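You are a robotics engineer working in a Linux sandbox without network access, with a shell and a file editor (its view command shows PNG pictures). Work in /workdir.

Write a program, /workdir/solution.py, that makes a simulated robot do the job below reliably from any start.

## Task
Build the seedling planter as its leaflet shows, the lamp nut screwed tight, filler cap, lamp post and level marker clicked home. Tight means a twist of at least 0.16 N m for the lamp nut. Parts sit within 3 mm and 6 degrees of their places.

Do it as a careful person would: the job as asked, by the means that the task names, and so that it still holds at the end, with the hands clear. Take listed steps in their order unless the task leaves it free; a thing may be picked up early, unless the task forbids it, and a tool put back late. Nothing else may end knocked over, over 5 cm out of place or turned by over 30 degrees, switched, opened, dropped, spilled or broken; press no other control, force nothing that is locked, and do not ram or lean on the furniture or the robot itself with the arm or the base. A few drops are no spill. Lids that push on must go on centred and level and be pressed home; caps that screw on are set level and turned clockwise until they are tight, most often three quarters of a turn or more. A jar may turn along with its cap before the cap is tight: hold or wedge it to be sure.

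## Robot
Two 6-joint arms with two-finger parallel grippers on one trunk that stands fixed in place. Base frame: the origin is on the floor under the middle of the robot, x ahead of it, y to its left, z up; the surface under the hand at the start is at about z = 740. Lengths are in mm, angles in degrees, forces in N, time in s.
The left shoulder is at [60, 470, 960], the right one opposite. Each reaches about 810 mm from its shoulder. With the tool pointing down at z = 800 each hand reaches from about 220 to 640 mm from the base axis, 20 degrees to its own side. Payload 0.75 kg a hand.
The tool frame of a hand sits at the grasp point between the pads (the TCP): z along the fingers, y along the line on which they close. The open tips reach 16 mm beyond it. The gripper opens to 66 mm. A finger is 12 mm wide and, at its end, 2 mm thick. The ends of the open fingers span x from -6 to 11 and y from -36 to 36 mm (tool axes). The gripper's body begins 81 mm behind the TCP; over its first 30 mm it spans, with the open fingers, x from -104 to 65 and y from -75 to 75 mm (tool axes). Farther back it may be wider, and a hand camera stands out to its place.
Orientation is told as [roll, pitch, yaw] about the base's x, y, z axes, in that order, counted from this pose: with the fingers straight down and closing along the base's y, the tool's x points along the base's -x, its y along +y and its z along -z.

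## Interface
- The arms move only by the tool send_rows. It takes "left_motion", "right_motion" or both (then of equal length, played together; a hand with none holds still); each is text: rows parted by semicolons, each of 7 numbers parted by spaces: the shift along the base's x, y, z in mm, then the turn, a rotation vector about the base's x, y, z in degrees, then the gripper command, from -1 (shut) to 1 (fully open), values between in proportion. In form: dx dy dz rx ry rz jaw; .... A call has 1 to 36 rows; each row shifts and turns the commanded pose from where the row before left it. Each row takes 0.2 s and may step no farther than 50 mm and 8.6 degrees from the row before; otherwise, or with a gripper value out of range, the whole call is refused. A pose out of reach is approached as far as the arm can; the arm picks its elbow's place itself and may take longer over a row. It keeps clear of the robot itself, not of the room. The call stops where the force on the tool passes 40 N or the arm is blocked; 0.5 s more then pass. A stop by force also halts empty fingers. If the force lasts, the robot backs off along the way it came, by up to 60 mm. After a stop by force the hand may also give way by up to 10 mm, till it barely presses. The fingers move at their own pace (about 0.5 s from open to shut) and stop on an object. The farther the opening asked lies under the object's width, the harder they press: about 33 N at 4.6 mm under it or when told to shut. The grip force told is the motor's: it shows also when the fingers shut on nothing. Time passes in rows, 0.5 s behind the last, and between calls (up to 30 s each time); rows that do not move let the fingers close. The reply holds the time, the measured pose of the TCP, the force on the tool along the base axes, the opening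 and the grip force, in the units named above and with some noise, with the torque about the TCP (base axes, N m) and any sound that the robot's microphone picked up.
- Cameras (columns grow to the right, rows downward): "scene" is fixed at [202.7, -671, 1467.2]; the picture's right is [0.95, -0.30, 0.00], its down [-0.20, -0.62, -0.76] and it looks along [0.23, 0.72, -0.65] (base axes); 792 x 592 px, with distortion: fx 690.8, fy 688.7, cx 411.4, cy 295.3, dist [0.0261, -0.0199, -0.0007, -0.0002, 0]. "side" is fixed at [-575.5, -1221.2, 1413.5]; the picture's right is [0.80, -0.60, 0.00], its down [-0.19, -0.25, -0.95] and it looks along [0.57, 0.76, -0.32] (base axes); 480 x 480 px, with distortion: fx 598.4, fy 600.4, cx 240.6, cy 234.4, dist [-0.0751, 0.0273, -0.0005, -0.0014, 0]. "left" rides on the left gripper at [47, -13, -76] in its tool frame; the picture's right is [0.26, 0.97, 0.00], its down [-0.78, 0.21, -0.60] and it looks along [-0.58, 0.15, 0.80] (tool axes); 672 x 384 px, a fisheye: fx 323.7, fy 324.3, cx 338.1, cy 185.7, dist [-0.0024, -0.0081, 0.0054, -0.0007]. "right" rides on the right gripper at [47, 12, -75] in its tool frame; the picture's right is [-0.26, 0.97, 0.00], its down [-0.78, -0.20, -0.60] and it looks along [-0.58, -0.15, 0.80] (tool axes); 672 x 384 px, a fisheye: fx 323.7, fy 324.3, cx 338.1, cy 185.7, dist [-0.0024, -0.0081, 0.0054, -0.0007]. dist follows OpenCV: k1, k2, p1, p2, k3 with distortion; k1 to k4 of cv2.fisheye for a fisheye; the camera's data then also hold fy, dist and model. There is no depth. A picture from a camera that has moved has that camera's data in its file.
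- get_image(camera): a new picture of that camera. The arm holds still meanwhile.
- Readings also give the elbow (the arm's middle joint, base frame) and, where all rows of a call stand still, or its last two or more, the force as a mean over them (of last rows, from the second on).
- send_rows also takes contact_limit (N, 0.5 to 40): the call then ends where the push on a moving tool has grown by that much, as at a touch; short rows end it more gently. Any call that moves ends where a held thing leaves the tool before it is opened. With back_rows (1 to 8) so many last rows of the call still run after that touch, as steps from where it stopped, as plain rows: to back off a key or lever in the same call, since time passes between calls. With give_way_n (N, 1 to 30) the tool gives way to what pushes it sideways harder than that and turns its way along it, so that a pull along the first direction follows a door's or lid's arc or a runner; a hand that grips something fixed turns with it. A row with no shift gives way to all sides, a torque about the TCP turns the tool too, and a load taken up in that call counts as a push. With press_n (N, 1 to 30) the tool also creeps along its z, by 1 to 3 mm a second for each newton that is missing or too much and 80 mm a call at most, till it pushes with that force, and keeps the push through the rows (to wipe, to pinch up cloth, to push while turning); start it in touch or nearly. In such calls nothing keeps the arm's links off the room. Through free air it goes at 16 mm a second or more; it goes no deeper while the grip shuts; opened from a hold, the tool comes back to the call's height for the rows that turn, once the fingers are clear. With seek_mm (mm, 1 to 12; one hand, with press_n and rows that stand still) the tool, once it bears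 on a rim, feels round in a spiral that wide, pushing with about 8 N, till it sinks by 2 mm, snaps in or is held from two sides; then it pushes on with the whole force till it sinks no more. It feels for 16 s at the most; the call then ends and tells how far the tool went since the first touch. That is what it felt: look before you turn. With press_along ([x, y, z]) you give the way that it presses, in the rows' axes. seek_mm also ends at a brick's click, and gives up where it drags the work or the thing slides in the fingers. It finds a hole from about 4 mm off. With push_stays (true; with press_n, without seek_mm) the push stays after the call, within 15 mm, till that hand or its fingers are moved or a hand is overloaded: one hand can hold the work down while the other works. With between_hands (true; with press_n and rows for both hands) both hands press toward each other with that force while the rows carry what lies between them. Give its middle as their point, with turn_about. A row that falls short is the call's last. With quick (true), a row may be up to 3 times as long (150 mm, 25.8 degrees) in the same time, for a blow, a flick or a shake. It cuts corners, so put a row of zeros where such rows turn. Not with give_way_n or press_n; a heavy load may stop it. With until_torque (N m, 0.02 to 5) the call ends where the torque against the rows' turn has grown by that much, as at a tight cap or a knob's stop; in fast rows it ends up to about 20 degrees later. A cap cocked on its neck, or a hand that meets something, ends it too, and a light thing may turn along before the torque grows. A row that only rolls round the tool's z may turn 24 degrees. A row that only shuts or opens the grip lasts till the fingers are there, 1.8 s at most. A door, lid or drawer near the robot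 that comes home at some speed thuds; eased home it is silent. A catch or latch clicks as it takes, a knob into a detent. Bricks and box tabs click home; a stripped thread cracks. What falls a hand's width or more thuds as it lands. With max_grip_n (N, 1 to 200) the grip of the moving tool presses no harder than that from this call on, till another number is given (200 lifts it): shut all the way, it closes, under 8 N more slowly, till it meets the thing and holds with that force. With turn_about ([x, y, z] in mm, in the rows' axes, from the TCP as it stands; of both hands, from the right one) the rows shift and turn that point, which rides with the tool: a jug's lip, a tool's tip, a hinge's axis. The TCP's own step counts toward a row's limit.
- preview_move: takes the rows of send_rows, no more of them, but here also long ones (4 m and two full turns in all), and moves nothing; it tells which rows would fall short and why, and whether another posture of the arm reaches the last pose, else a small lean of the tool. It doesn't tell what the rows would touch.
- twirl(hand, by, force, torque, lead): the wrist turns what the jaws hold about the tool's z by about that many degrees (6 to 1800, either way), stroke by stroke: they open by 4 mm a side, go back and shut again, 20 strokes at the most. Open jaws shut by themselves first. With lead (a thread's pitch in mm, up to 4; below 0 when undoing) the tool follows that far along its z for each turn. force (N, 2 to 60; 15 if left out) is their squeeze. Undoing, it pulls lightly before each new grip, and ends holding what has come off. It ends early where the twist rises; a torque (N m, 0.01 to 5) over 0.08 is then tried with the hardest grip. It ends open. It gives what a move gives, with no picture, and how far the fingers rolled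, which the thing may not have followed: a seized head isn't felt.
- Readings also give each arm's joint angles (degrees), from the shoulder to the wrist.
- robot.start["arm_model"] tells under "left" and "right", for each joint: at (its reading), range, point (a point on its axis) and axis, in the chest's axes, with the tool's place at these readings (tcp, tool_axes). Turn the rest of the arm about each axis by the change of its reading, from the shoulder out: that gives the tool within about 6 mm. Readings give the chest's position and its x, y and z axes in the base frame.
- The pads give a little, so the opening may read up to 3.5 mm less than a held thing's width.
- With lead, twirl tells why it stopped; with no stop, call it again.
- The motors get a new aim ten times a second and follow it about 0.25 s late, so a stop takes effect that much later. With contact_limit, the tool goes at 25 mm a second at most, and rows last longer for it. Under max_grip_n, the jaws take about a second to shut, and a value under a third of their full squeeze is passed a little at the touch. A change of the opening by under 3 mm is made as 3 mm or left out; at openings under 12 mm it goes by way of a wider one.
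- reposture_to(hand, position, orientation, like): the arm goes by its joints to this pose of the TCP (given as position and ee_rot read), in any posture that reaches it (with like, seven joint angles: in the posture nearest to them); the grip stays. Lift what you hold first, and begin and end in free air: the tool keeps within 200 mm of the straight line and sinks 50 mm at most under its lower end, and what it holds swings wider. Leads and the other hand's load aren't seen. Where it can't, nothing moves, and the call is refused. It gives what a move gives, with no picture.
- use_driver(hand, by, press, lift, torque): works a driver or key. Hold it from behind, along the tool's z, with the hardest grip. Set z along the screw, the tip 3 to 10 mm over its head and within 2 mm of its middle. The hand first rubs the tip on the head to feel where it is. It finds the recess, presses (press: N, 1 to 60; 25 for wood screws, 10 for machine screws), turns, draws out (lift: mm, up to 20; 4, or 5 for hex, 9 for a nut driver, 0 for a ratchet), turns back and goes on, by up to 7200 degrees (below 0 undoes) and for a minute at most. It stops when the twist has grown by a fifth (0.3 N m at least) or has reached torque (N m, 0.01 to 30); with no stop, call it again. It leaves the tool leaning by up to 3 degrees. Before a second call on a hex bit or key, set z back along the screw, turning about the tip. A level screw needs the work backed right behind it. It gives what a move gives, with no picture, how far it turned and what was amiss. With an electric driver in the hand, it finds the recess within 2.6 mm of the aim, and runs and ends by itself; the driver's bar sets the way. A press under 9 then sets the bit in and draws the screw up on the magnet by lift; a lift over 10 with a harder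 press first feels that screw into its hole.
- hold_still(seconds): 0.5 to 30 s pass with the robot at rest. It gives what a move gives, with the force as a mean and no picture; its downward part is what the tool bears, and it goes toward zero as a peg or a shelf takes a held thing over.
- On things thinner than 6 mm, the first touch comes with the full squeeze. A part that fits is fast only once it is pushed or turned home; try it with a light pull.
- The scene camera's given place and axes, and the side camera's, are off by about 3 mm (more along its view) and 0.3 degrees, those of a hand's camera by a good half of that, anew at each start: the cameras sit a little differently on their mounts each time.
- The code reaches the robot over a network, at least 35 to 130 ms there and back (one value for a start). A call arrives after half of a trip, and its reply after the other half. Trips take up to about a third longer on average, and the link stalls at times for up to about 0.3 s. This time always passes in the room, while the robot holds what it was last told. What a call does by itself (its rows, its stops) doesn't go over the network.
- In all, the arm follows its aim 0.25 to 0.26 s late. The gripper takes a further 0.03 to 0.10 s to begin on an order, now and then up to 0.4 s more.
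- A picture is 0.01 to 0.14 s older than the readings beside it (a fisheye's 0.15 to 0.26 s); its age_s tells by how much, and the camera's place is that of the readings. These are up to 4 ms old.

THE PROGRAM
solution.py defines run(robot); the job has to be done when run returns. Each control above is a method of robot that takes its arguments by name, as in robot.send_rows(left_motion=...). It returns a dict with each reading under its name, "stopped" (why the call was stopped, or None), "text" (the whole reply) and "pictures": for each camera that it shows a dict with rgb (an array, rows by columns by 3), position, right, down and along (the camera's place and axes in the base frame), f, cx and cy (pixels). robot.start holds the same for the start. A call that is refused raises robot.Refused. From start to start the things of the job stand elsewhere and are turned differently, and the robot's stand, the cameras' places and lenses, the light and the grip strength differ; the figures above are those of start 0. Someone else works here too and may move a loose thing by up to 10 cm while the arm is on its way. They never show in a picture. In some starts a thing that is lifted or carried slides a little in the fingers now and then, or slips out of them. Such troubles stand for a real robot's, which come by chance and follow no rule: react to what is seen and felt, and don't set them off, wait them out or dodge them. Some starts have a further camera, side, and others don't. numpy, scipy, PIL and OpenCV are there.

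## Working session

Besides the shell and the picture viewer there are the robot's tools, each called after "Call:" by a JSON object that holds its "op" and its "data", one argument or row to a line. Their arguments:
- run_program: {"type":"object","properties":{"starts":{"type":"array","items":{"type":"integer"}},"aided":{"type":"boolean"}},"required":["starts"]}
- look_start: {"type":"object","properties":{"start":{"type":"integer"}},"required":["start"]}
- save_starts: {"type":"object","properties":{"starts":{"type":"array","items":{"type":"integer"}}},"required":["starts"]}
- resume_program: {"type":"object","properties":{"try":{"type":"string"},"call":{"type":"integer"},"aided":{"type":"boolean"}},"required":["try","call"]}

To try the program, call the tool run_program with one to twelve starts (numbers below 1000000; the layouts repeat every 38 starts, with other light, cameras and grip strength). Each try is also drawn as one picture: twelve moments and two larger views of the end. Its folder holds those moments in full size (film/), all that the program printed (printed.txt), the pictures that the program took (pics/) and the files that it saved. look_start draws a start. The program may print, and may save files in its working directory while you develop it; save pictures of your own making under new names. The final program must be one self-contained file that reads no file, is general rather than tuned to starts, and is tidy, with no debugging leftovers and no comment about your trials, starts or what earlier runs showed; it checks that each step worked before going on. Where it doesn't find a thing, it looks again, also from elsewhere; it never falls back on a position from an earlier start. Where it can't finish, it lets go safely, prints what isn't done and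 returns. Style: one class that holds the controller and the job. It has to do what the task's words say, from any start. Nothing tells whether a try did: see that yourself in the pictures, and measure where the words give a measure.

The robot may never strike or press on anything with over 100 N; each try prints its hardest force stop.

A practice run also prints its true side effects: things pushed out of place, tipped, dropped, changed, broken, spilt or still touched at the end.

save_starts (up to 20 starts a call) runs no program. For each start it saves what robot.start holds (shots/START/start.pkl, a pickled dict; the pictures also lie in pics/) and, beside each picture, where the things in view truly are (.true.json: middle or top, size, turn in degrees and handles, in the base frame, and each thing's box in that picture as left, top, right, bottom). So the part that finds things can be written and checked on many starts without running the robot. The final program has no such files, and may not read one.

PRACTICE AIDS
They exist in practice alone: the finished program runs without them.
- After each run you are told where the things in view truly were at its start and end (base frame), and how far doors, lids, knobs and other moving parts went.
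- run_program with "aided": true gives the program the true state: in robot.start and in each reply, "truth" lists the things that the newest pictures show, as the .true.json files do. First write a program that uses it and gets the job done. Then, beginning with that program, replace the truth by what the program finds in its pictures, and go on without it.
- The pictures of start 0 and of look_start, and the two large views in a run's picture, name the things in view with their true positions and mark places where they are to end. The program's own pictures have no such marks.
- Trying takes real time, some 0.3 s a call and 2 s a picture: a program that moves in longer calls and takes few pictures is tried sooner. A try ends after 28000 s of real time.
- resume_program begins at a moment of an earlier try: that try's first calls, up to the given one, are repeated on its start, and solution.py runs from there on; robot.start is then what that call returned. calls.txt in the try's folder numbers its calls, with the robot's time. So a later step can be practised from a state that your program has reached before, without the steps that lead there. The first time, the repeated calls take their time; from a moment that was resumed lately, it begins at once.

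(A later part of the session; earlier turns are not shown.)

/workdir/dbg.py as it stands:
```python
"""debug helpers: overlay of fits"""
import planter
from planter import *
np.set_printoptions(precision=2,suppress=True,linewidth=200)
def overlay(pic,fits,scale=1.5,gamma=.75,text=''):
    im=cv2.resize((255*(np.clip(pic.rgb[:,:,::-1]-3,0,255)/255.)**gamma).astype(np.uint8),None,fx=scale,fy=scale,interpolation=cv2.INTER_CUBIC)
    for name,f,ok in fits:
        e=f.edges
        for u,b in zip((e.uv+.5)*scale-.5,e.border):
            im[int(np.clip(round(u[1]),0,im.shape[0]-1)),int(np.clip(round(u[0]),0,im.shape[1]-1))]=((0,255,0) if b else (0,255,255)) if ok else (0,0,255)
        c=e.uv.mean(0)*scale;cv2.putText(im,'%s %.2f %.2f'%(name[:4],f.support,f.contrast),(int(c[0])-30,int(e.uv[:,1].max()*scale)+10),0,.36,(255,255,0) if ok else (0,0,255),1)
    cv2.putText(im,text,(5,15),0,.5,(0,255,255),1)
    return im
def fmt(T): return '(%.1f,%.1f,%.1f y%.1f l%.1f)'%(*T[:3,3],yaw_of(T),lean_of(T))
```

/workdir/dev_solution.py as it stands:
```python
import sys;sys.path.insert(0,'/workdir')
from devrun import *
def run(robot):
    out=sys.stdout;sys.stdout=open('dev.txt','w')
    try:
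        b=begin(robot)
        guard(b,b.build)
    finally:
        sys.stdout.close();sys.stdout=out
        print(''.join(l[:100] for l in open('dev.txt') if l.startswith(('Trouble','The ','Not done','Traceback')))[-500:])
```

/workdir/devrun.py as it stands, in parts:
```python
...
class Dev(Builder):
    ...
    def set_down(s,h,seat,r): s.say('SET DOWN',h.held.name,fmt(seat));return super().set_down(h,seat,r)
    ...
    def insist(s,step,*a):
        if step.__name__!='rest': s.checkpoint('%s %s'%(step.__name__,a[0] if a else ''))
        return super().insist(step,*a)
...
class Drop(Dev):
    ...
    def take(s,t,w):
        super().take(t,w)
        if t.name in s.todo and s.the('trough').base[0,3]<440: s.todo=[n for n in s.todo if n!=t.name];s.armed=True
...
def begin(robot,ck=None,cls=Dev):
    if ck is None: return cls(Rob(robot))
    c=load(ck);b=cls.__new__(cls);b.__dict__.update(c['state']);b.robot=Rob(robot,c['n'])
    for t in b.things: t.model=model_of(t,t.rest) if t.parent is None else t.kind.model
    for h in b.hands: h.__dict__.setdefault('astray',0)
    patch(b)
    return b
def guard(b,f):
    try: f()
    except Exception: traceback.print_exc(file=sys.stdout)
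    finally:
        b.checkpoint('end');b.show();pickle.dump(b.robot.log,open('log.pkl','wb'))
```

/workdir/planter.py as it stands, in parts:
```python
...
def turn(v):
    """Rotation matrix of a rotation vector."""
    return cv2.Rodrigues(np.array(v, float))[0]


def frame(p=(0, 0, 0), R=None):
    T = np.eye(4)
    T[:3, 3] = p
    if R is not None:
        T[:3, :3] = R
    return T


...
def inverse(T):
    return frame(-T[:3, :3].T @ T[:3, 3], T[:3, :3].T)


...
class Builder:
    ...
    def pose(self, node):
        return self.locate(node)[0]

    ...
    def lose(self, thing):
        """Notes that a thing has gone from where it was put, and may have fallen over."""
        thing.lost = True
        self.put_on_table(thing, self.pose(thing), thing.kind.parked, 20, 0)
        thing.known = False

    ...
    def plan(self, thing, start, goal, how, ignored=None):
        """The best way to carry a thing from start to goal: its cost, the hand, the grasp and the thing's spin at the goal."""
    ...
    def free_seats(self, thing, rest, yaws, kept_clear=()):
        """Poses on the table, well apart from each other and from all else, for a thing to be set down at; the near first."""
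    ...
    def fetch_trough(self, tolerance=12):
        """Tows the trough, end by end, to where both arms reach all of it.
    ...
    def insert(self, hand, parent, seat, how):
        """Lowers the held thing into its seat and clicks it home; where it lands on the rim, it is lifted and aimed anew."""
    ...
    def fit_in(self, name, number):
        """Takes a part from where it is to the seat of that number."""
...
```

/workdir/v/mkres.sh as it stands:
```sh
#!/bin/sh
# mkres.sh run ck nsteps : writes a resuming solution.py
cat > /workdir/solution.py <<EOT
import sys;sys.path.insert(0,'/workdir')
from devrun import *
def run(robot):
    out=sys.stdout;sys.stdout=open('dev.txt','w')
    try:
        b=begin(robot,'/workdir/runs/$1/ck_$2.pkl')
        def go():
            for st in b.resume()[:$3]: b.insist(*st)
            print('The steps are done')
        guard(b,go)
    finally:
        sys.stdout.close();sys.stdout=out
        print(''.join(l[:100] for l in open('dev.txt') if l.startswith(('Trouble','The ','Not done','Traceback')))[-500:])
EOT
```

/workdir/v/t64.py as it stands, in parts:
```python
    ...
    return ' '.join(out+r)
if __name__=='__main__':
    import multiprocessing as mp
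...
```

```bash
cd /workdir; for k in 151 152 153 154; do echo == $k; awk '/CHECKPOINT tip/{f=1} f' runs/052_start$k/dev.txt | grep -v "drive\|^pump\|^trough\|^left\|^right" | cut -c1-190 | head -48; done
```

```text
== 151
#146 CHECKPOINT tip <devrun.Dev object at 0x7f738d1963c0> t=271 real 416
#146 PICK head (531.8,-306.8,740.2 y179.0 l0.1) right cost 4.7 tilt 30 [   7.   44.   -2.   39.   51. -105.]
#148  look r head[0.86/0.83/117] d=[-0.1  0.1 -0.   0.   0.  -0.1]
#154  grip 0 gap 27.3 F 32.7
#156  look r head[0.94/0.82/51] d=[-0.2 -0.4  0.3 -0.1 -0.   0.2]
#156 SET DOWN head (457.5,-292.2,863.0 y30.0 l90.0)
#158  look r head[] d=[-0.3  0.1 -0.1  0.  -0.1 -0.2]
#160  grip 45 gap 45.3 F 0.1
The head goes upside down
#161 CHECKPOINT tip <devrun.Dev object at 0x7f738d1963c0> t=302 real 453
Traceback (most recent call last):
  File "/workdir/devrun.py", line 115, in guard
    try: f()
         ~^^
  File "solution.py", line 19, in go
    if rng.random()<.6: print('The head goes upside down');b.insist(tip,b,t,UPSIDE_DOWN,FLAT,rng)
                                                           ~~~~~~~~^^^^^^^^^^^^^^^^^^^^^^^^^^^^^^
  File "/workdir/devrun.py", line 70, in insist
    return super().insist(step,*a)
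           ~~~~~~~~~~~~~~^^^^^^^^^
  File "/workdir/planter.py", line 1948, in insist
    return step(*arguments)
  File "solution.py", line 10, in tip
    way,seat=best;b.take(t,way);b.set_down(way.hand,seat,rest)
    ^^^^^^^^
TypeError: cannot unpack non-iterable NoneType object
#161 CHECKPOINT end t=302 real 459
== 152
#170 CHECKPOINT tip <devrun.Dev object at 0x7f182a622a50> t=304 real 479
#170 PICK head (520.9,-197.2,740.0 y175.3 l0.2) right cost 4.5 tilt 30 [ 22.  46.  -5.  37.  43. -94.]
#172  look r head[0.81/0.78/119] d=[-0.1  0.2 -0.   0.   0.  -0.1]
#177  grip 0 gap 27.4 F 23.8
#179  look r head[0.94/0.81/52] d=[-0.  -0.8  0.4  0.1 -0.   0. ]
#179 SET DOWN head (294.2,-195.5,863.0 y60.0 l90.0)
#181  look r head[] d=[-0.1 -0.6  0.2  0.   0.  -0.1]
#183  grip 45 gap 45.4 F 0.0
#184 CHECKPOINT fit_in head t=333 real 519
#186  look r head[0.98/0.79/114] d=[ 38.1  -6.9 123.1  90.   -0.1  -0.1] +head(293,-196)[0.98/0.79/114]
#186 PICK head (292.8,-196.3,863.1 y60.1 l90.0) right cost 2.4 tilt 70 [24. 41.  5. 46. 98. 33.]
#188  look r head[0.86/0.43/118] d=[-0.   0.1  0.1  0.   0.1  0. ]
#192  grip 0 gap 27.4 F 24.1
#194  look r head[0.86/0.45/63] d=[ 0.2  0.1  0.3 -0.2 -0.2  0.3]
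#196  look r head[] d=[ 0.2 -0.7  0.8 -0.1  0.   0.1] post[0.93/0.85/41] d=[ 0.   0.1 -0.2 -0.  -0.   0.1]
#203  look r head[] d=[ 0.   0.1 -0.   0.1 -0.  -0. ] post[0.80/0.87/51] d=[-0.1 -0.1 -0.  -0.  -0.   0. ]
#203  miss head [ 0.2 -0.3 14.4  0.2  0.   0.1]
#204  miss head [-0.1 -0.7 -1.  -0.1  0.1  0.1]
#205  grip 37 gap 37.4 F 0.0
#207  look r head[0.92/0.92/100] d=[ 0.3  0.1  0.5  2.5  0.  -0.1] post[0.64/0.80/53] d=[ 0.   0.1  0.2  0.  -0.   0. ]
#207  miss head [ 0.3  0.1  0.3  2.4  0.  -0.1]
The steps are done
#207 CHECKPOINT end t=374 real 596
== 153
#148 CHECKPOINT tip <devrun.Dev object at 0x7fbd62a42a50> t=257 real 406
#148 PICK head (526.2,-289.5,740.2 y179.5 l0.1) right cost 7.1 tilt 30 [   9.   44.   -2.   41.   48. -105.]
#150  look r head[0.88/0.79/118] d=[ 0.2  0.4 -0.1  0.  -0.  -0. ]
#154  grip 0 gap 27.3 F 23.7
#156  look r head[0.96/0.77/55] d=[ 0.  -0.5  0.6  0.3 -0.3  0.2]
#156 SET DOWN head (491.0,-280.0,863.0 y-90.0 l90.0)
#158  look r head[] d=[ 0.3  0.5 -0.5  0.2  0.1  0.1]
#160  grip 45 gap 45.3 F 0.1
The head goes upside down
#161 CHECKPOINT tip <devrun.Dev object at 0x7fbd62a42a50> t=284 real 440
Traceback (most recent call last):
  File "/workdir/devrun.py", line 115, in guard
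    try: f()
         ~^^
  File "solution.py", line 19, in go
    if rng.random()<.6: print('The head goes upside down');b.insist(tip,b,t,UPSIDE_DOWN,FLAT,rng)
                                                           ~~~~~~~~^^^^^^^^^^^^^^^^^^^^^^^^^^^^^^
  File "/workdir/devrun.py", line 70, in insist
    return super().insist(step,*a)
           ~~~~~~~~~~~~~~^^^^^^^^^
  File "/workdir/planter.py", line 1948, in insist
    return step(*arguments)
  File "solution.py", line 10, in tip
    way,seat=best;b.take(t,way);b.set_down(way.hand,seat,rest)
    ^^^^^^^^
TypeError: cannot unpack non-iterable NoneType object
#161 CHECKPOINT end t=284 real 446
== 154
#139 CHECKPOINT tip <devrun.Dev object at 0x7f2704b0aa50> t=253 real 390
#139 PICK head (561.8,-252.9,739.9 y-176.3 l0.1) right cost 5.8 tilt 52 [   6.   56.  -16.   60.   65. -123.]
#141  look r head[0.71/0.62/98] d=[ 0.3  0.1 -0.  -0.  -0.  -0.1]
#145  grip 0 gap 27.2 F 33.0
#147  look r head[0.77/0.16/44] d=[ 0.1 -1.   0.2  0.2 -0.4  0.1]
#147 SET DOWN head (549.8,-235.5,863.0 y-60.0 l90.0)
#150  look r head[] d=[ 0.6  0.   0.2  0.1 -0.1  0. ]
#152  grip 45 gap 45.2 F 0.1
#153 CHECKPOINT fit_in head t=285 real 435
#155  look r head[0.93/0.63/118] d=[ -4.9   1.1 123.1  90.    0.4   0.4] +head(549,-235)[0.93/0.63/118] LOST dome(405,-385)[0.14/0.30/74]
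#155 PICK head (548.6,-235.4,863.1 y-59.4 l90.0) right cost 1.1 tilt 0 [ 26.  41. -27.  -1.  76.  -5.]
#157  look r head[1.00/0.91/137] d=[0.  0.1 0.4 0.  0.  0. ]
#161  grip 0 gap 27.2 F 32.6
#163  look r head[0.97/0.95/150] d=[-0.2  0.7 -0.1  0.1  0.2 -0.1]
#163 SET DOWN head (462.0,-151.0,863.0 y0.0 l90.0)
#165  look r head[] d=[0.1 0.5 0.1 0.  0.  0.1]
#167  grip 45 gap 45.2 F 0.2
#168 PICK head (462.4,-150.3,863.0 y0.0 l90.0) right cost 3.6 tilt 70 [16. 37. 15. 88. 65. 41.]
#170  look r head[0.99/0.72/117] d=[-0.  -0.1  0.1  0.1 -0.   0. ]
#174  grip 0 gap 27.2 F 32.7
#176  look r head[0.94/0.60/63] d=[-0.1 -0.   0.2  0.  -0.1  0.3]
#178  look r head[] d=[ 0.8 -0.5  0.6  0.  -0.   0.1] post[0.93/0.86/43] d=[-0.3  0.3 -0.1 -0.  -0.   0.2]
#181  look r head[] d=[-0.2  0.   0.1  0.   0.  -0. ] post[0.65/0.92/55] d=[ 0.2  0.1 -0.1 -0.  -0.1  0. ]
#181  miss head [ 0.4 -0.3 10.2  0.5  0.2  0.1]
#182  miss head [-0.1 -0.6 -0.6 -0.2 -0.   0.1]
#183  grip 37 gap 37.2 F 0.1
#185  look r head[0.93/0.97/95] d=[ 0.1  0.   0.3  2.5  0.3 -0.1] post[0.62/0.47/47] d=[-0.1  0.1  0.   0.   0.   0. ]
#185  miss head [ 0.1 -0.   0.2  2.4  0.3 -0.1]
The steps are done
#185 CHECKPOINT end t=357 real 541
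```

View /workdir/runs/052_start152/film.png

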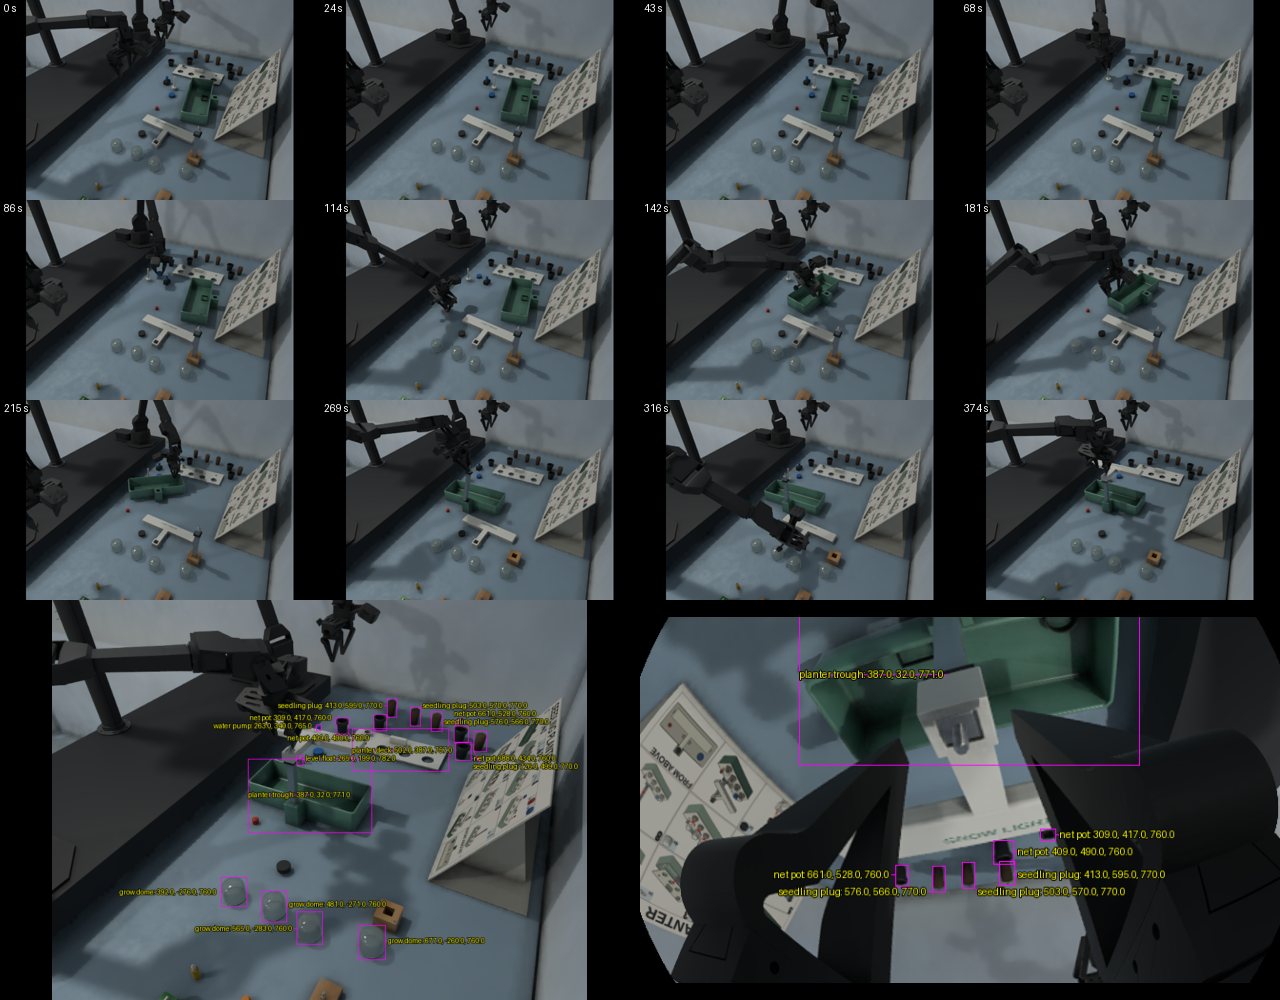

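```bash
cd /workdir; cat > flip_solution.py <<'E'
import sys;sys.path.insert(0,'/workdir')
from devrun import *
def tip(b,t,rng):
    """practice only: leans the head over with the arm so that it topples, then forgets it"""
    start=b.pose(t);yaws=list(rng.permutation(np.arange(0,360,30)));best=None
    lean=frame((0,-9,0))@frame(R=turn((17*DEGREE,0,0)))@frame((0,9,0))@ON_EDGE
    flat=frame((0,-9,0))@frame(R=turn((90*DEGREE,0,0)))@frame((0,9,0))@ON_EDGE
    for seat in itertools.islice(b.free_seats(t,flat,yaws),120):
        seat=seat@inverse(flat)@lean
        way=b.plan(t,start,seat,SHIFTS[0])
        if way.cost<np.inf and (best is None or way.cost<best[0].cost): best=way,seat
        if way.cost<9: break
    way,seat=best;b.take(t,way);b.set_down(way.hand,seat,ON_EDGE)
def run(robot):
    out=sys.stdout;sys.stdout=open('dev.txt','w')
    try:
        b=begin(robot)
        def go():
            for st in [(b.survey,),(b.find_all,),(b.fetch_trough,),(b.fit_in,'post',0)]: b.insist(*st)
            t=b.the('head');rng=np.random.default_rng(int(abs(b.pose(t)[0,3])*1000))
            b.insist(tip,b,t,rng)
            b.lose(t);t.base=frame(np.r_[rng.normal(0,20,2),0])@t.base
            for st in [(b.fit_in,'head',0)]: b.insist(*st)
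            print('The steps are done')
        guard(b,go)
    finally:
        sys.stdout.close();sys.stdout=out
        print(''.join(l[:100] for l in open('dev.txt') if l.startswith(('Trouble','The ','Not done','Traceback')))[-500:])
E
cat > v/t63.py <<'E'
import sys;sys.path.insert(0,'/workdir')
from v.dry import *
from flip_solution import tip
def go(k):
    b=Dry(k,False);b.fetch_trough();b.fit_in('post',0);t=b.the('head');rng=np.random.default_rng(k);c=time.time()
    try: b.notes=[];tip(b,t,rng);b.notes.append(fmt(b.pose(t)))
    except Exception as e: b.notes.append('FAIL '+repr(e))
    return '%d %s %.0fs'%(k,' '.join(b.notes),time.time()-c)
if __name__=='__main__':
    import multiprocessing as mp
    for r in mp.Pool(2).imap(go,[int(a) for a in sys.argv[1:]]): print(r,flush=True)
E
time OMP_NUM_THREADS=1 python v/t63.py 3 4 5 6; cp flip_solution.py solution.py
```

```text
3 heaR8/30P (477.7,-152.5,863.0 y30.0 l90.0) 2s
4 heaR8/30P (437.7,-192.5,863.0 y30.0 l90.0) 2s
5 heaR10/30P (502.0,-111.4,863.0 y0.0 l90.0) 6s
6 heaR8/30P (446.3,-287.5,863.0 y-150.0 l90.0) 1s
real	0m20.318s
user	0m35.663s
sys	0m0.079s
```

Call:
{"op": "run_program", "data": {
  "starts": [155,156,158],
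  "aided": true
}}

```text
start 155: the program ran to its end; ended at 390 s after 205 calls; force stops 0; side effects: none; picture: runs/053_start155/film.png
truly, at the start (base frame, mm): planter trough middle [564.0, 49.0, 771.0], turned -88.0 degrees; water pump middle [443.0, 155.0, 765.0], turned -123.0 degrees; level float middle [413.0, 79.0, 782.0], turned -72.0 degrees; planter deck middle [526.0, 291.0, 757.0], turned 3.0 degrees; net pot middle [397.0, 400.0, 760.0], turned -111.0 degrees; seedling plug middle [339.0, 442.0, 770.0], turned -87.0 degrees; grow dome middle [443.0, -327.0, 760.0], turned -103.0 degrees; net pot middle [516.0, 432.0, 760.0], turned -98.0 degrees; seedling plug middle [419.0, 470.0, 770.0], turned -7.0 degrees; grow dome middle [431.0, -400.0, 760.0], turned -99.0 degrees; net pot middle [602.0, 398.0, 760.0], turned -82.0 degrees; seedling plug middle [594.0, 469.0, 770.0], turned 33.0 degrees; grow dome middle [565.0, -410.0, 760.0], turned -111.0 degrees; net pot middle [784.0, 348.0, 760.0], turned -86.0 degrees; seedling plug middle [532.0, 511.0, 770.0], turned 30.0 degrees; grow dome middle [743.0, -279.0, 760.0], turned -78.0 degrees
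truly, at the end (base frame, mm): planter trough middle [393.0, 3.0, 771.0], turned -178.0 degrees; water pump middle [261.0, 157.0, 765.0], turned 58.0 degrees; level float middle [261.0, 237.0, 782.0], turned -72.0 degrees; planter deck middle [526.0, 291.0, 757.0], turned 3.0 degrees; net pot middle [397.0, 400.0, 760.0], turned -111.0 degrees; seedling plug middle [339.0, 442.0, 770.0], turned -87.0 degrees; grow dome middle [443.0, -327.0, 760.0], turned -103.0 degrees; net pot middle [516.0, 432.0, 760.0], turned -98.0 degrees; seedling plug middle [419.0, 470.0, 770.0], turned -7.0 degrees; grow dome middle [431.0, -400.0, 760.0], turned -99.0 degrees; net pot middle [602.0, 398.0, 760.0], turned -82.0 degrees; seedling plug middle [594.0, 469.0, 770.0], turned 33.0 degrees; grow dome middle [565.0, -410.0, 760.0], turned -111.0 degrees; net pot middle [784.0, 348.0, 760.0], turned -86.0 degrees; seedling plug middle [532.0, 511.0, 770.0], turned 30.0 degrees; grow dome middle [743.0, -279.0, 760.0], turned -78.0 degrees
The steps are done

start 156: the program ran to its end; ended at 347 s after 190 calls; force stops 0; side effects: none; picture: runs/053_start156/film.png
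truly, at the start (base frame, mm): planter trough middle [594.0, 50.0, 771.0], turned -85.0 degrees; water pump middle [415.0, 155.0, 765.0], turned -111.0 degrees; level float middle [385.0, 77.0, 782.0], turned -82.0 degrees; planter deck middle [538.0, 292.0, 757.0], turned 5.0 degrees; net pot middle [417.0, 401.0, 760.0], turned -89.0 degrees; seedling plug middle [358.0, 463.0, 770.0], turned -94.0 degrees; grow dome middle [422.0, -381.0, 760.0], turned -65.0 degrees; net pot middle [527.0, 411.0, 760.0], turned -86.0 degrees; seedling plug middle [458.0, 459.0, 770.0], turned -73.0 degrees; grow dome middle [505.0, -398.0, 760.0], turned -98.0 degrees; net pot middle [593.0, 419.0, 760.0], turned -90.0 degrees; seedling plug middle [538.0, 490.0, 770.0], turned 10.0 degrees; grow dome middle [594.0, -384.0, 760.0], turned -105.0 degrees; net pot middle [672.0, 413.0, 760.0], turned -107.0 degrees; seedling plug middle [758.0, 469.0, 770.0], turned 48.0 degrees; grow dome middle [694.0, -364.0, 760.0], turned -106.0 degrees
truly, at the end (base frame, mm): planter trough middle [384.0, 5.0, 771.0], turned -180.0 degrees; water pump middle [254.0, 163.0, 765.0], turned -112.0 degrees; level float middle [333.0, 183.0, 782.0], turned -82.0 degrees; planter deck middle [538.0, 292.0, 757.0], turned 5.0 degrees; net pot middle [417.0, 401.0, 760.0], turned -89.0 degrees; seedling plug middle [358.0, 463.0, 770.0], turned -94.0 degrees; grow dome middle [422.0, -381.0, 760.0], turned -65.0 degrees; net pot middle [527.0, 411.0, 760.0], turned -86.0 degrees; seedling plug middle [458.0, 459.0, 770.0], turned -73.0 degrees; grow dome middle [505.0, -398.0, 760.0], turned -98.0 degrees; net pot middle [593.0, 419.0, 760.0], turned -90.0 degrees; seedling plug middle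 [538.0, 490.0, 770.0], turned 10.0 degrees; grow dome middle [594.0, -384.0, 760.0], turned -105.0 degrees; net pot middle [672.0, 413.0, 760.0], turned -107.0 degrees; seedling plug middle [758.0, 469.0, 770.0], turned 48.0 degrees; grow dome middle [694.0, -364.0, 760.0], turned -106.0 degrees
The steps are done

start 158: the program ran to its end; ended at 441 s after 227 calls; force stops 0; side effects: none; picture: runs/053_start158/film.png
truly, at the start (base frame, mm): planter trough middle [596.0, 45.0, 771.0], turned -97.0 degrees; water pump middle [421.0, 176.0, 765.0], turned -68.0 degrees; level float middle [403.0, 65.0, 782.0], turned -107.0 degrees; planter deck middle [531.0, 303.0, 757.0], turned -1.0 degrees; net pot middle [411.0, 438.0, 760.0], turned -88.0 degrees; seedling plug middle [320.0, 361.0, 770.0], turned -52.0 degrees; grow dome middle [446.0, -389.0, 760.0], turned -83.0 degrees; net pot middle [511.0, 400.0, 760.0], turned -90.0 degrees; seedling plug middle [473.0, 458.0, 770.0], turned -42.0 degrees; grow dome middle [523.0, -397.0, 760.0], turned -84.0 degrees; net pot middle [599.0, 409.0, 760.0], turned -84.0 degrees; seedling plug middle [721.0, 486.0, 770.0], turned -6.0 degrees; grow dome middle [604.0, -365.0, 760.0], turned -107.0 degrees; net pot middle [666.0, 413.0, 760.0], turned -95.0 degrees; seedling plug middle [740.0, 395.0, 770.0], turned 33.0 degrees; grow dome middle [761.0, -328.0, 760.0], turned -112.0 degrees
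truly, at the end (base frame, mm): planter trough middle [394.0, 5.0, 771.0], turned 179.0 degrees; water pump middle [322.0, 200.0, 765.0], turned -68.0 degrees; level float middle [263.0, 161.0, 782.0], turned -107.0 degrees; planter deck middle [531.0, 303.0, 757.0], turned -1.0 degrees; net pot middle [411.0, 438.0, 760.0], turned -88.0 degrees; seedling plug middle [320.0, 361.0, 770.0], turned -52.0 degrees; grow dome middle [446.0, -389.0, 760.0], turned -83.0 degrees; net pot middle [511.0, 400.0, 760.0], turned -90.0 degrees; seedling plug middle [473.0, 458.0, 770.0], turned -42.0 degrees; grow dome middle [523.0, -397.0, 760.0], turned -84.0 degrees; net pot middle [599.0, 409.0, 760.0], turned -84.0 degrees; seedling plug middle [721.0, 486.0, 770.0], turned -6.0 degrees; grow dome middle [604.0, -365.0, 760.0], turned -107.0 degrees; net pot middle [666.0, 413.0, 760.0], turned -95.0 degrees; seedling plug middle [740.0, 395.0, 770.0], turned 33.0 degrees; grow dome middle [761.0, -328.0, 760.0], turned -112.0 degrees
Trouble: the trough is not where it was.
Trouble: the head slipped out.
The steps are done
```

```bash
cd /workdir; for k in 155 156 158; do echo == $k; awk '/CHECKPOINT tip/{f=1} f' runs/053_start$k/dev.txt | grep -v "drive\|^pump\|^trough\|^left\|^right" | cut -c1-170 | head -42; done; v/mkres.sh 051_start146 095 2
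```

```text
== 155
#159 CHECKPOINT tip <devrun.Dev object at 0x7f1f55ed6a50> t=292 real 436
#159 PICK head (477.5,-252.0,740.0 y176.5 l0.1) right cost 7.3 tilt 30 [  17.   37.   13.   45.   39. -112.]
#161  look r head[0.78/0.73/117] d=[-0.3  0.1  0.   0.   0.  -0.1]
#165  grip 0 gap 27.3 F 33.4
#167  look r head[0.94/0.77/51] d=[-0.2 -0.6  0.4 -0.  -0.2  0.4]
#167 SET DOWN head (495.9,-184.0,862.9 y30.0 l107.0)
#169  look r head[] d=[ 0.5  0.4 -0.4  0.2 -0.2 -0.1]
#171  grip 45 gap 45.3 F 0.0
#172 CHECKPOINT fit_in head t=321 real 487
#174  look r head[0.75/0.89/208] d=[   0.6 -144.7   23.   177.8    0.1   -0. ] +head(547,-273)[0.75/0.89/208]
#174 PICK head (546.8,-272.5,763.0 y29.8 l177.8) right cost 5.2 tilt 28 [  13.   54.  -25.   25.   71. -123.]
#176  look r head[0.91/0.67/118] d=[ 0.2  0.1  0.  -0.  -0.   0. ]
#180  grip 0 gap 27.3 F 33.3
#182  look r head[0.93/0.57/55] d=[ 0.  -0.9 -0.6 -0.1 -0.1  0.1]
#182 SET DOWN head (375.6,-273.6,863.0 y45.0 l90.0)
#184  look r head[] d=[-0.3  0.3  0.2 -0.   0.  -0.1]
#186  grip 45 gap 45.3 F 0.1
#187 PICK head (377.0,-272.9,863.0 y45.4 l90.0) right cost 2.6 tilt 70 [  7.  43.   1.  45. 100.  30.]
#189  look r head[0.95/0.43/115] d=[-0.4  0.   0.  -0.  -0.1  0. ]
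#194  grip 0 gap 27.3 F 32.6
#196  look r head[0.81/0.49/62] d=[-0.2  0.3  0.5 -0.  -0.2  0.3]
#198  look r head[] d=[ 0.1 -0.6  0.9 -0.1  0.1  0. ] post[0.84/0.84/50] d=[ 0.1  0.4 -0.2 -0.  -0.   0.1]
#201  look r head[] d=[ 0.   0.2 -0.1  0.1  0.  -0. ] post[0.62/0.90/56] d=[ 0.2  0.1  0.  -0.  -0.1 -0.1]
#201  miss head [ 0.1 -0.1 13.4  0.4 -0.1  0.3]
#202  miss head [-0.1 -0.5 -0.1  0.3 -0.1  0. ]
#203  grip 37 gap 37.2 F 0.1
#205  look r head[0.98/0.95/93] d=[-0.3  1.9  3.4  1.7  0.5 -0.9] post[0.63/0.44/59] d=[-1.1 -0.4  2.9 -0.9  0.3 -0.4]
#205  miss head [ 0.  -0.   0.5  2.5  0.3 -0.5]
The steps are done
#205 CHECKPOINT end t=390 real 588
== 156
#143 CHECKPOINT tip <devrun.Dev object at 0x7f33fce42a50> t=249 real 368
#143 PICK head (513.7,-279.9,739.8 y-171.0 l0.0) right cost 7.8 tilt 30 [  11.   45.   -5.   38.   57. -110.]
#145  look r head[0.86/0.77/118] d=[-0.   0.2 -0.   0.  -0.  -0.1]
#150  grip 0 gap 27.4 F 32.2
#152  look r head[0.94/0.75/51] d=[-0.1 -0.7 -0.1  0.  -0.2  0. ]
#152 SET DOWN head (455.9,-224.0,862.9 y30.0 l107.0)
#154  look r head[] d=[ 0.5 -0.1 -0.1  0.  -0.1  0. ]
#156  grip 45 gap 45.2 F 0.2
#157 CHECKPOINT fit_in head t=279 real 423
#159  look r head[0.96/0.96/186] d=[  -3.8 -109.3   22.8  177.8    0.7   -0. ] +head(509,-316)[0.96/0.96/186]
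#159 PICK head (509.0,-316.5,762.8 y30.3 l177.8) right cost 6.7 tilt 28 [   9.   48.  -12.   28.   70. -124.]
#161  look r head[0.92/0.61/120] d=[ 0.3  0.2  0.  -0.   0.   0.2]
#165  grip 0 gap 27.4 F 32.3
#167  look r head[0.95/0.65/57] d=[-0.1 -0.8 -0.2  0.  -0.2  0.2]
#167 SET DOWN head (315.6,-313.6,863.0 y45.0 l90.0)
#169  look r head[] d=[-0.4  0.3  0.5 -0.2 -0.1 -0.1]
#171  grip 45 gap 45.2 F 0.0
#172 PICK head (317.1,-313.7,863.0 y44.9 l90.0) right cost 2.6 tilt 70 [  2.  36.  16.  44. 100.  28.]
#174  look r head[0.83/0.44/118] d=[-0.3  0.1  0.2  0.  -0.2  0.1]
#178  grip 0 gap 27.4 F 31.9
#180  look r head[0.81/0.48/59] d=[ 0.   0.2 -0.1 -0.1 -0.1  0. ]
#182  look r head[] d=[ 0.3 -0.3 -0.1  0.  -0.   0.1] post[0.95/0.87/44] d=[-0.2  0.4  0.2 -0.   0.  -0.2]
#186  look r head[] d=[-0.1 -0.   0.   0.   0.   0. ] post[0.79/0.91/58] d=[ 0.3  0.1  0.1 -0.  -0.  -0.1]
#186  miss head [ 0.2 -0.4 12.5  0.6 -0.1  0.1]
#187  miss head [-0.1 -0.8 -0.8  0.1 -0.3  0.2]
#188  grip 37 gap 37.2 F 0.1
#190  look r head[0.96/0.94/95] d=[-0.   0.1  0.4  2.6  0.1 -0.2] post[0.65/0.60/48] d=[-0.2  0.1  0.1  0.  -0.   0. ]
#190  miss head [ 0.2  0.1  0.3  2.5  0.2 -0.2]
The steps are done
#190 CHECKPOINT end t=347 real 539
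== 158
#168 CHECKPOINT tip <devrun.Dev object at 0x7f70b0d0aa50> t=313 real 473
#168 PICK head (516.9,-281.4,740.0 y-170.8 l0.1) right cost 7.2 tilt 30 [  11.   44.   -3.   37.   52. -115.]
#170  look r head[0.83/0.65/119] d=[ 0.1  0.2 -0.   0.  -0.  -0.1]
#176  grip 0 gap 27.5 F 23.5
#178  look r head[0.94/0.56/54] d=[-0.2 -0.5 -0.1  0.   0.1  0.2]
#178 SET DOWN head (428.1,-256.0,862.9 y-150.0 l107.0)
#180  look r head[] d=[ 0.1  0.3 -0.6  0.1  0.   0. ]
#182  grip 46 gap 45.6 F 0.1
#183 CHECKPOINT fit_in head t=343 real 521
#185  look r head[0.92/0.97/162] d=[  -7.3 -122.6   22.9  177.8   -2.1    0. ] +head(378,-164)[0.92/0.97/162]
#185 PICK head (377.6,-163.8,762.9 y-151.2 l177.8) right cost 6.9 tilt 13 [ 50.  38.   4. -16.  52. 118.]
#187  look r head[0.79/0.59/138] d=[ 0.1  0.7  0.   0.  -0.   0.2]
#191  grip 0 gap 27.5 F 23.7
   #192 send_rows STOP stopped in row 7 (right hand): the held thing left the tool; the commanded pose is now the measured one []
Trouble: the head slipped out.
#194  look r head[0.97/0.73/175] d=[  0.2  -3.1  22.9 177.8   0.1  -0. ] +head(376,-160)[0.97/0.73/175]
#194 PICK head (376.2,-159.7,762.9 y-151.2 l177.8) right cost 6.9 tilt 13 [ 51.  38.   4. -16.  52. 118.]
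#196  look r head[0.82/0.58/139] d=[-0.2  0.2 -0.   0.  -0.   0.1]
#200  grip 0 gap 27.5 F 23.7
#202  look r head[0.74/0.44/70] d=[-0.1 -0.   0.2  0.1 -0.3  0.1]
#202 SET DOWN head (375.6,-213.6,863.0 y45.0 l90.0)
#205  look r head[0.84/0.57/68] d=[-0.5  0.2 -0.3 -3.4  0.  -0.3]
#207  grip 46 gap 45.6 F 0.1
#208 PICK head (376.4,-213.8,863.0 y45.3 l90.0) right cost 2.6 tilt 70 [14. 44. -2. 53. 96. 36.]
#211  look r head[0.90/0.51/117] d=[ 0.5 -0.1 -0.1  0.   0.1 -0. ]
#216  grip 0 gap 27.5 F 23.6
#218  look r head[0.69/0.45/65] d=[-0.1 -0.5 -0.4 -0.2 -0.1  0.2]
#220  look r head[] d=[-0.3 -0.2  0.2  0.1  0.   0. ] post[0.88/0.83/43] d=[-0.1  0.1 -0.1 -0.  -0.  -0.1]
#223  look r head[] d=[ 0.1  0.2  0.1  0.   0.  -0. ] post[0.76/0.93/51] d=[-0.1 -0.1  0.1 -0.   0.   0. ]
#223  miss head [-0.3 -0.6 15.1  0.1  0.1  0.1]
#224  miss head [-0.5 -1.  -1.3 -0.  -0.1 -0.3]
#225  grip 37 gap 37.4 F 0.0
#227  look r head[0.94/0.93/101] d=[ 0.2  2.1  2.9  1.8  0.2 -0.4] post[0.68/0.56/56] d=[ 0.   0.1  2.8 -0.7  0.1 -0.1]
#227  miss head [-0.1  0.1  0.2  2.5  0.1 -0.3]
The steps are done
#227 CHECKPOINT end t=441 real 656
```

Call:
{"op": "resume_program", "data": {
  "try": "051_start146",
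  "call": 95,
  "aided": true
}}

```text
start 146: the program ran to its end; ended at 288 s after 69 calls; force stops 0; side effects: none; picture: runs/054_start146/film.png
truly, at the start (base frame, mm): planter trough middle [567.0, 22.0, 771.0], turned -92.0 degrees; water pump middle [440.0, 156.0, 765.0], turned -75.0 degrees; level float middle [425.0, 66.0, 782.0], turned -109.0 degrees; planter deck middle [506.0, 274.0, 757.0], turned -4.0 degrees; net pot middle [423.0, 414.0, 760.0], turned -97.0 degrees; seedling plug middle [543.0, 532.0, 770.0], turned -85.0 degrees; grow dome middle [391.0, -389.0, 760.0], turned -101.0 degrees; net pot middle [523.0, 411.0, 760.0], turned -79.0 degrees; seedling plug middle [466.0, 490.0, 770.0], turned -60.0 degrees; grow dome middle [473.0, -406.0, 760.0], turned -84.0 degrees; net pot middle [596.0, 410.0, 760.0], turned -113.0 degrees; seedling plug middle [602.0, 497.0, 770.0], turned 35.0 degrees; grow dome middle [580.0, -385.0, 760.0], turned -87.0 degrees; net pot middle [744.0, 351.0, 760.0], turned -107.0 degrees; seedling plug middle [749.0, 452.0, 770.0], turned 95.0 degrees; grow dome middle [678.0, -362.0, 760.0], turned -83.0 degrees
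truly, at the end (base frame, mm): planter trough middle [389.0, 1.0, 771.0], turned -179.0 degrees; water pump middle [434.0, -8.0, 771.0], turned 1.0 degrees; level float middle [260.0, 236.0, 782.0], turned -109.0 degrees; planter deck middle [506.0, 274.0, 757.0], turned -4.0 degrees; net pot middle [423.0, 414.0, 760.0], turned -97.0 degrees; seedling plug middle [543.0, 532.0, 770.0], turned -85.0 degrees; grow dome middle [391.0, -389.0, 760.0], turned -101.0 degrees; net pot middle [523.0, 411.0, 760.0], turned -79.0 degrees; seedling plug middle [466.0, 490.0, 770.0], turned -60.0 degrees; grow dome middle [473.0, -406.0, 760.0], turned -84.0 degrees; net pot middle [596.0, 410.0, 760.0], turned -113.0 degrees; seedling plug middle [602.0, 497.0, 770.0], turned 35.0 degrees; grow dome middle [580.0, -385.0, 760.0], turned -87.0 degrees; net pot middle [744.0, 351.0, 760.0], turned -107.0 degrees; seedling plug middle [749.0, 452.0, 770.0], turned 95.0 degrees; grow dome middle [678.0, -362.0, 760.0], turned -83.0 degrees
The steps are done
```

```bash
cd /workdir; cp dev_solution.py solution.py; cp planter.py v/planter_q2.py
```

```text
(no output)
```

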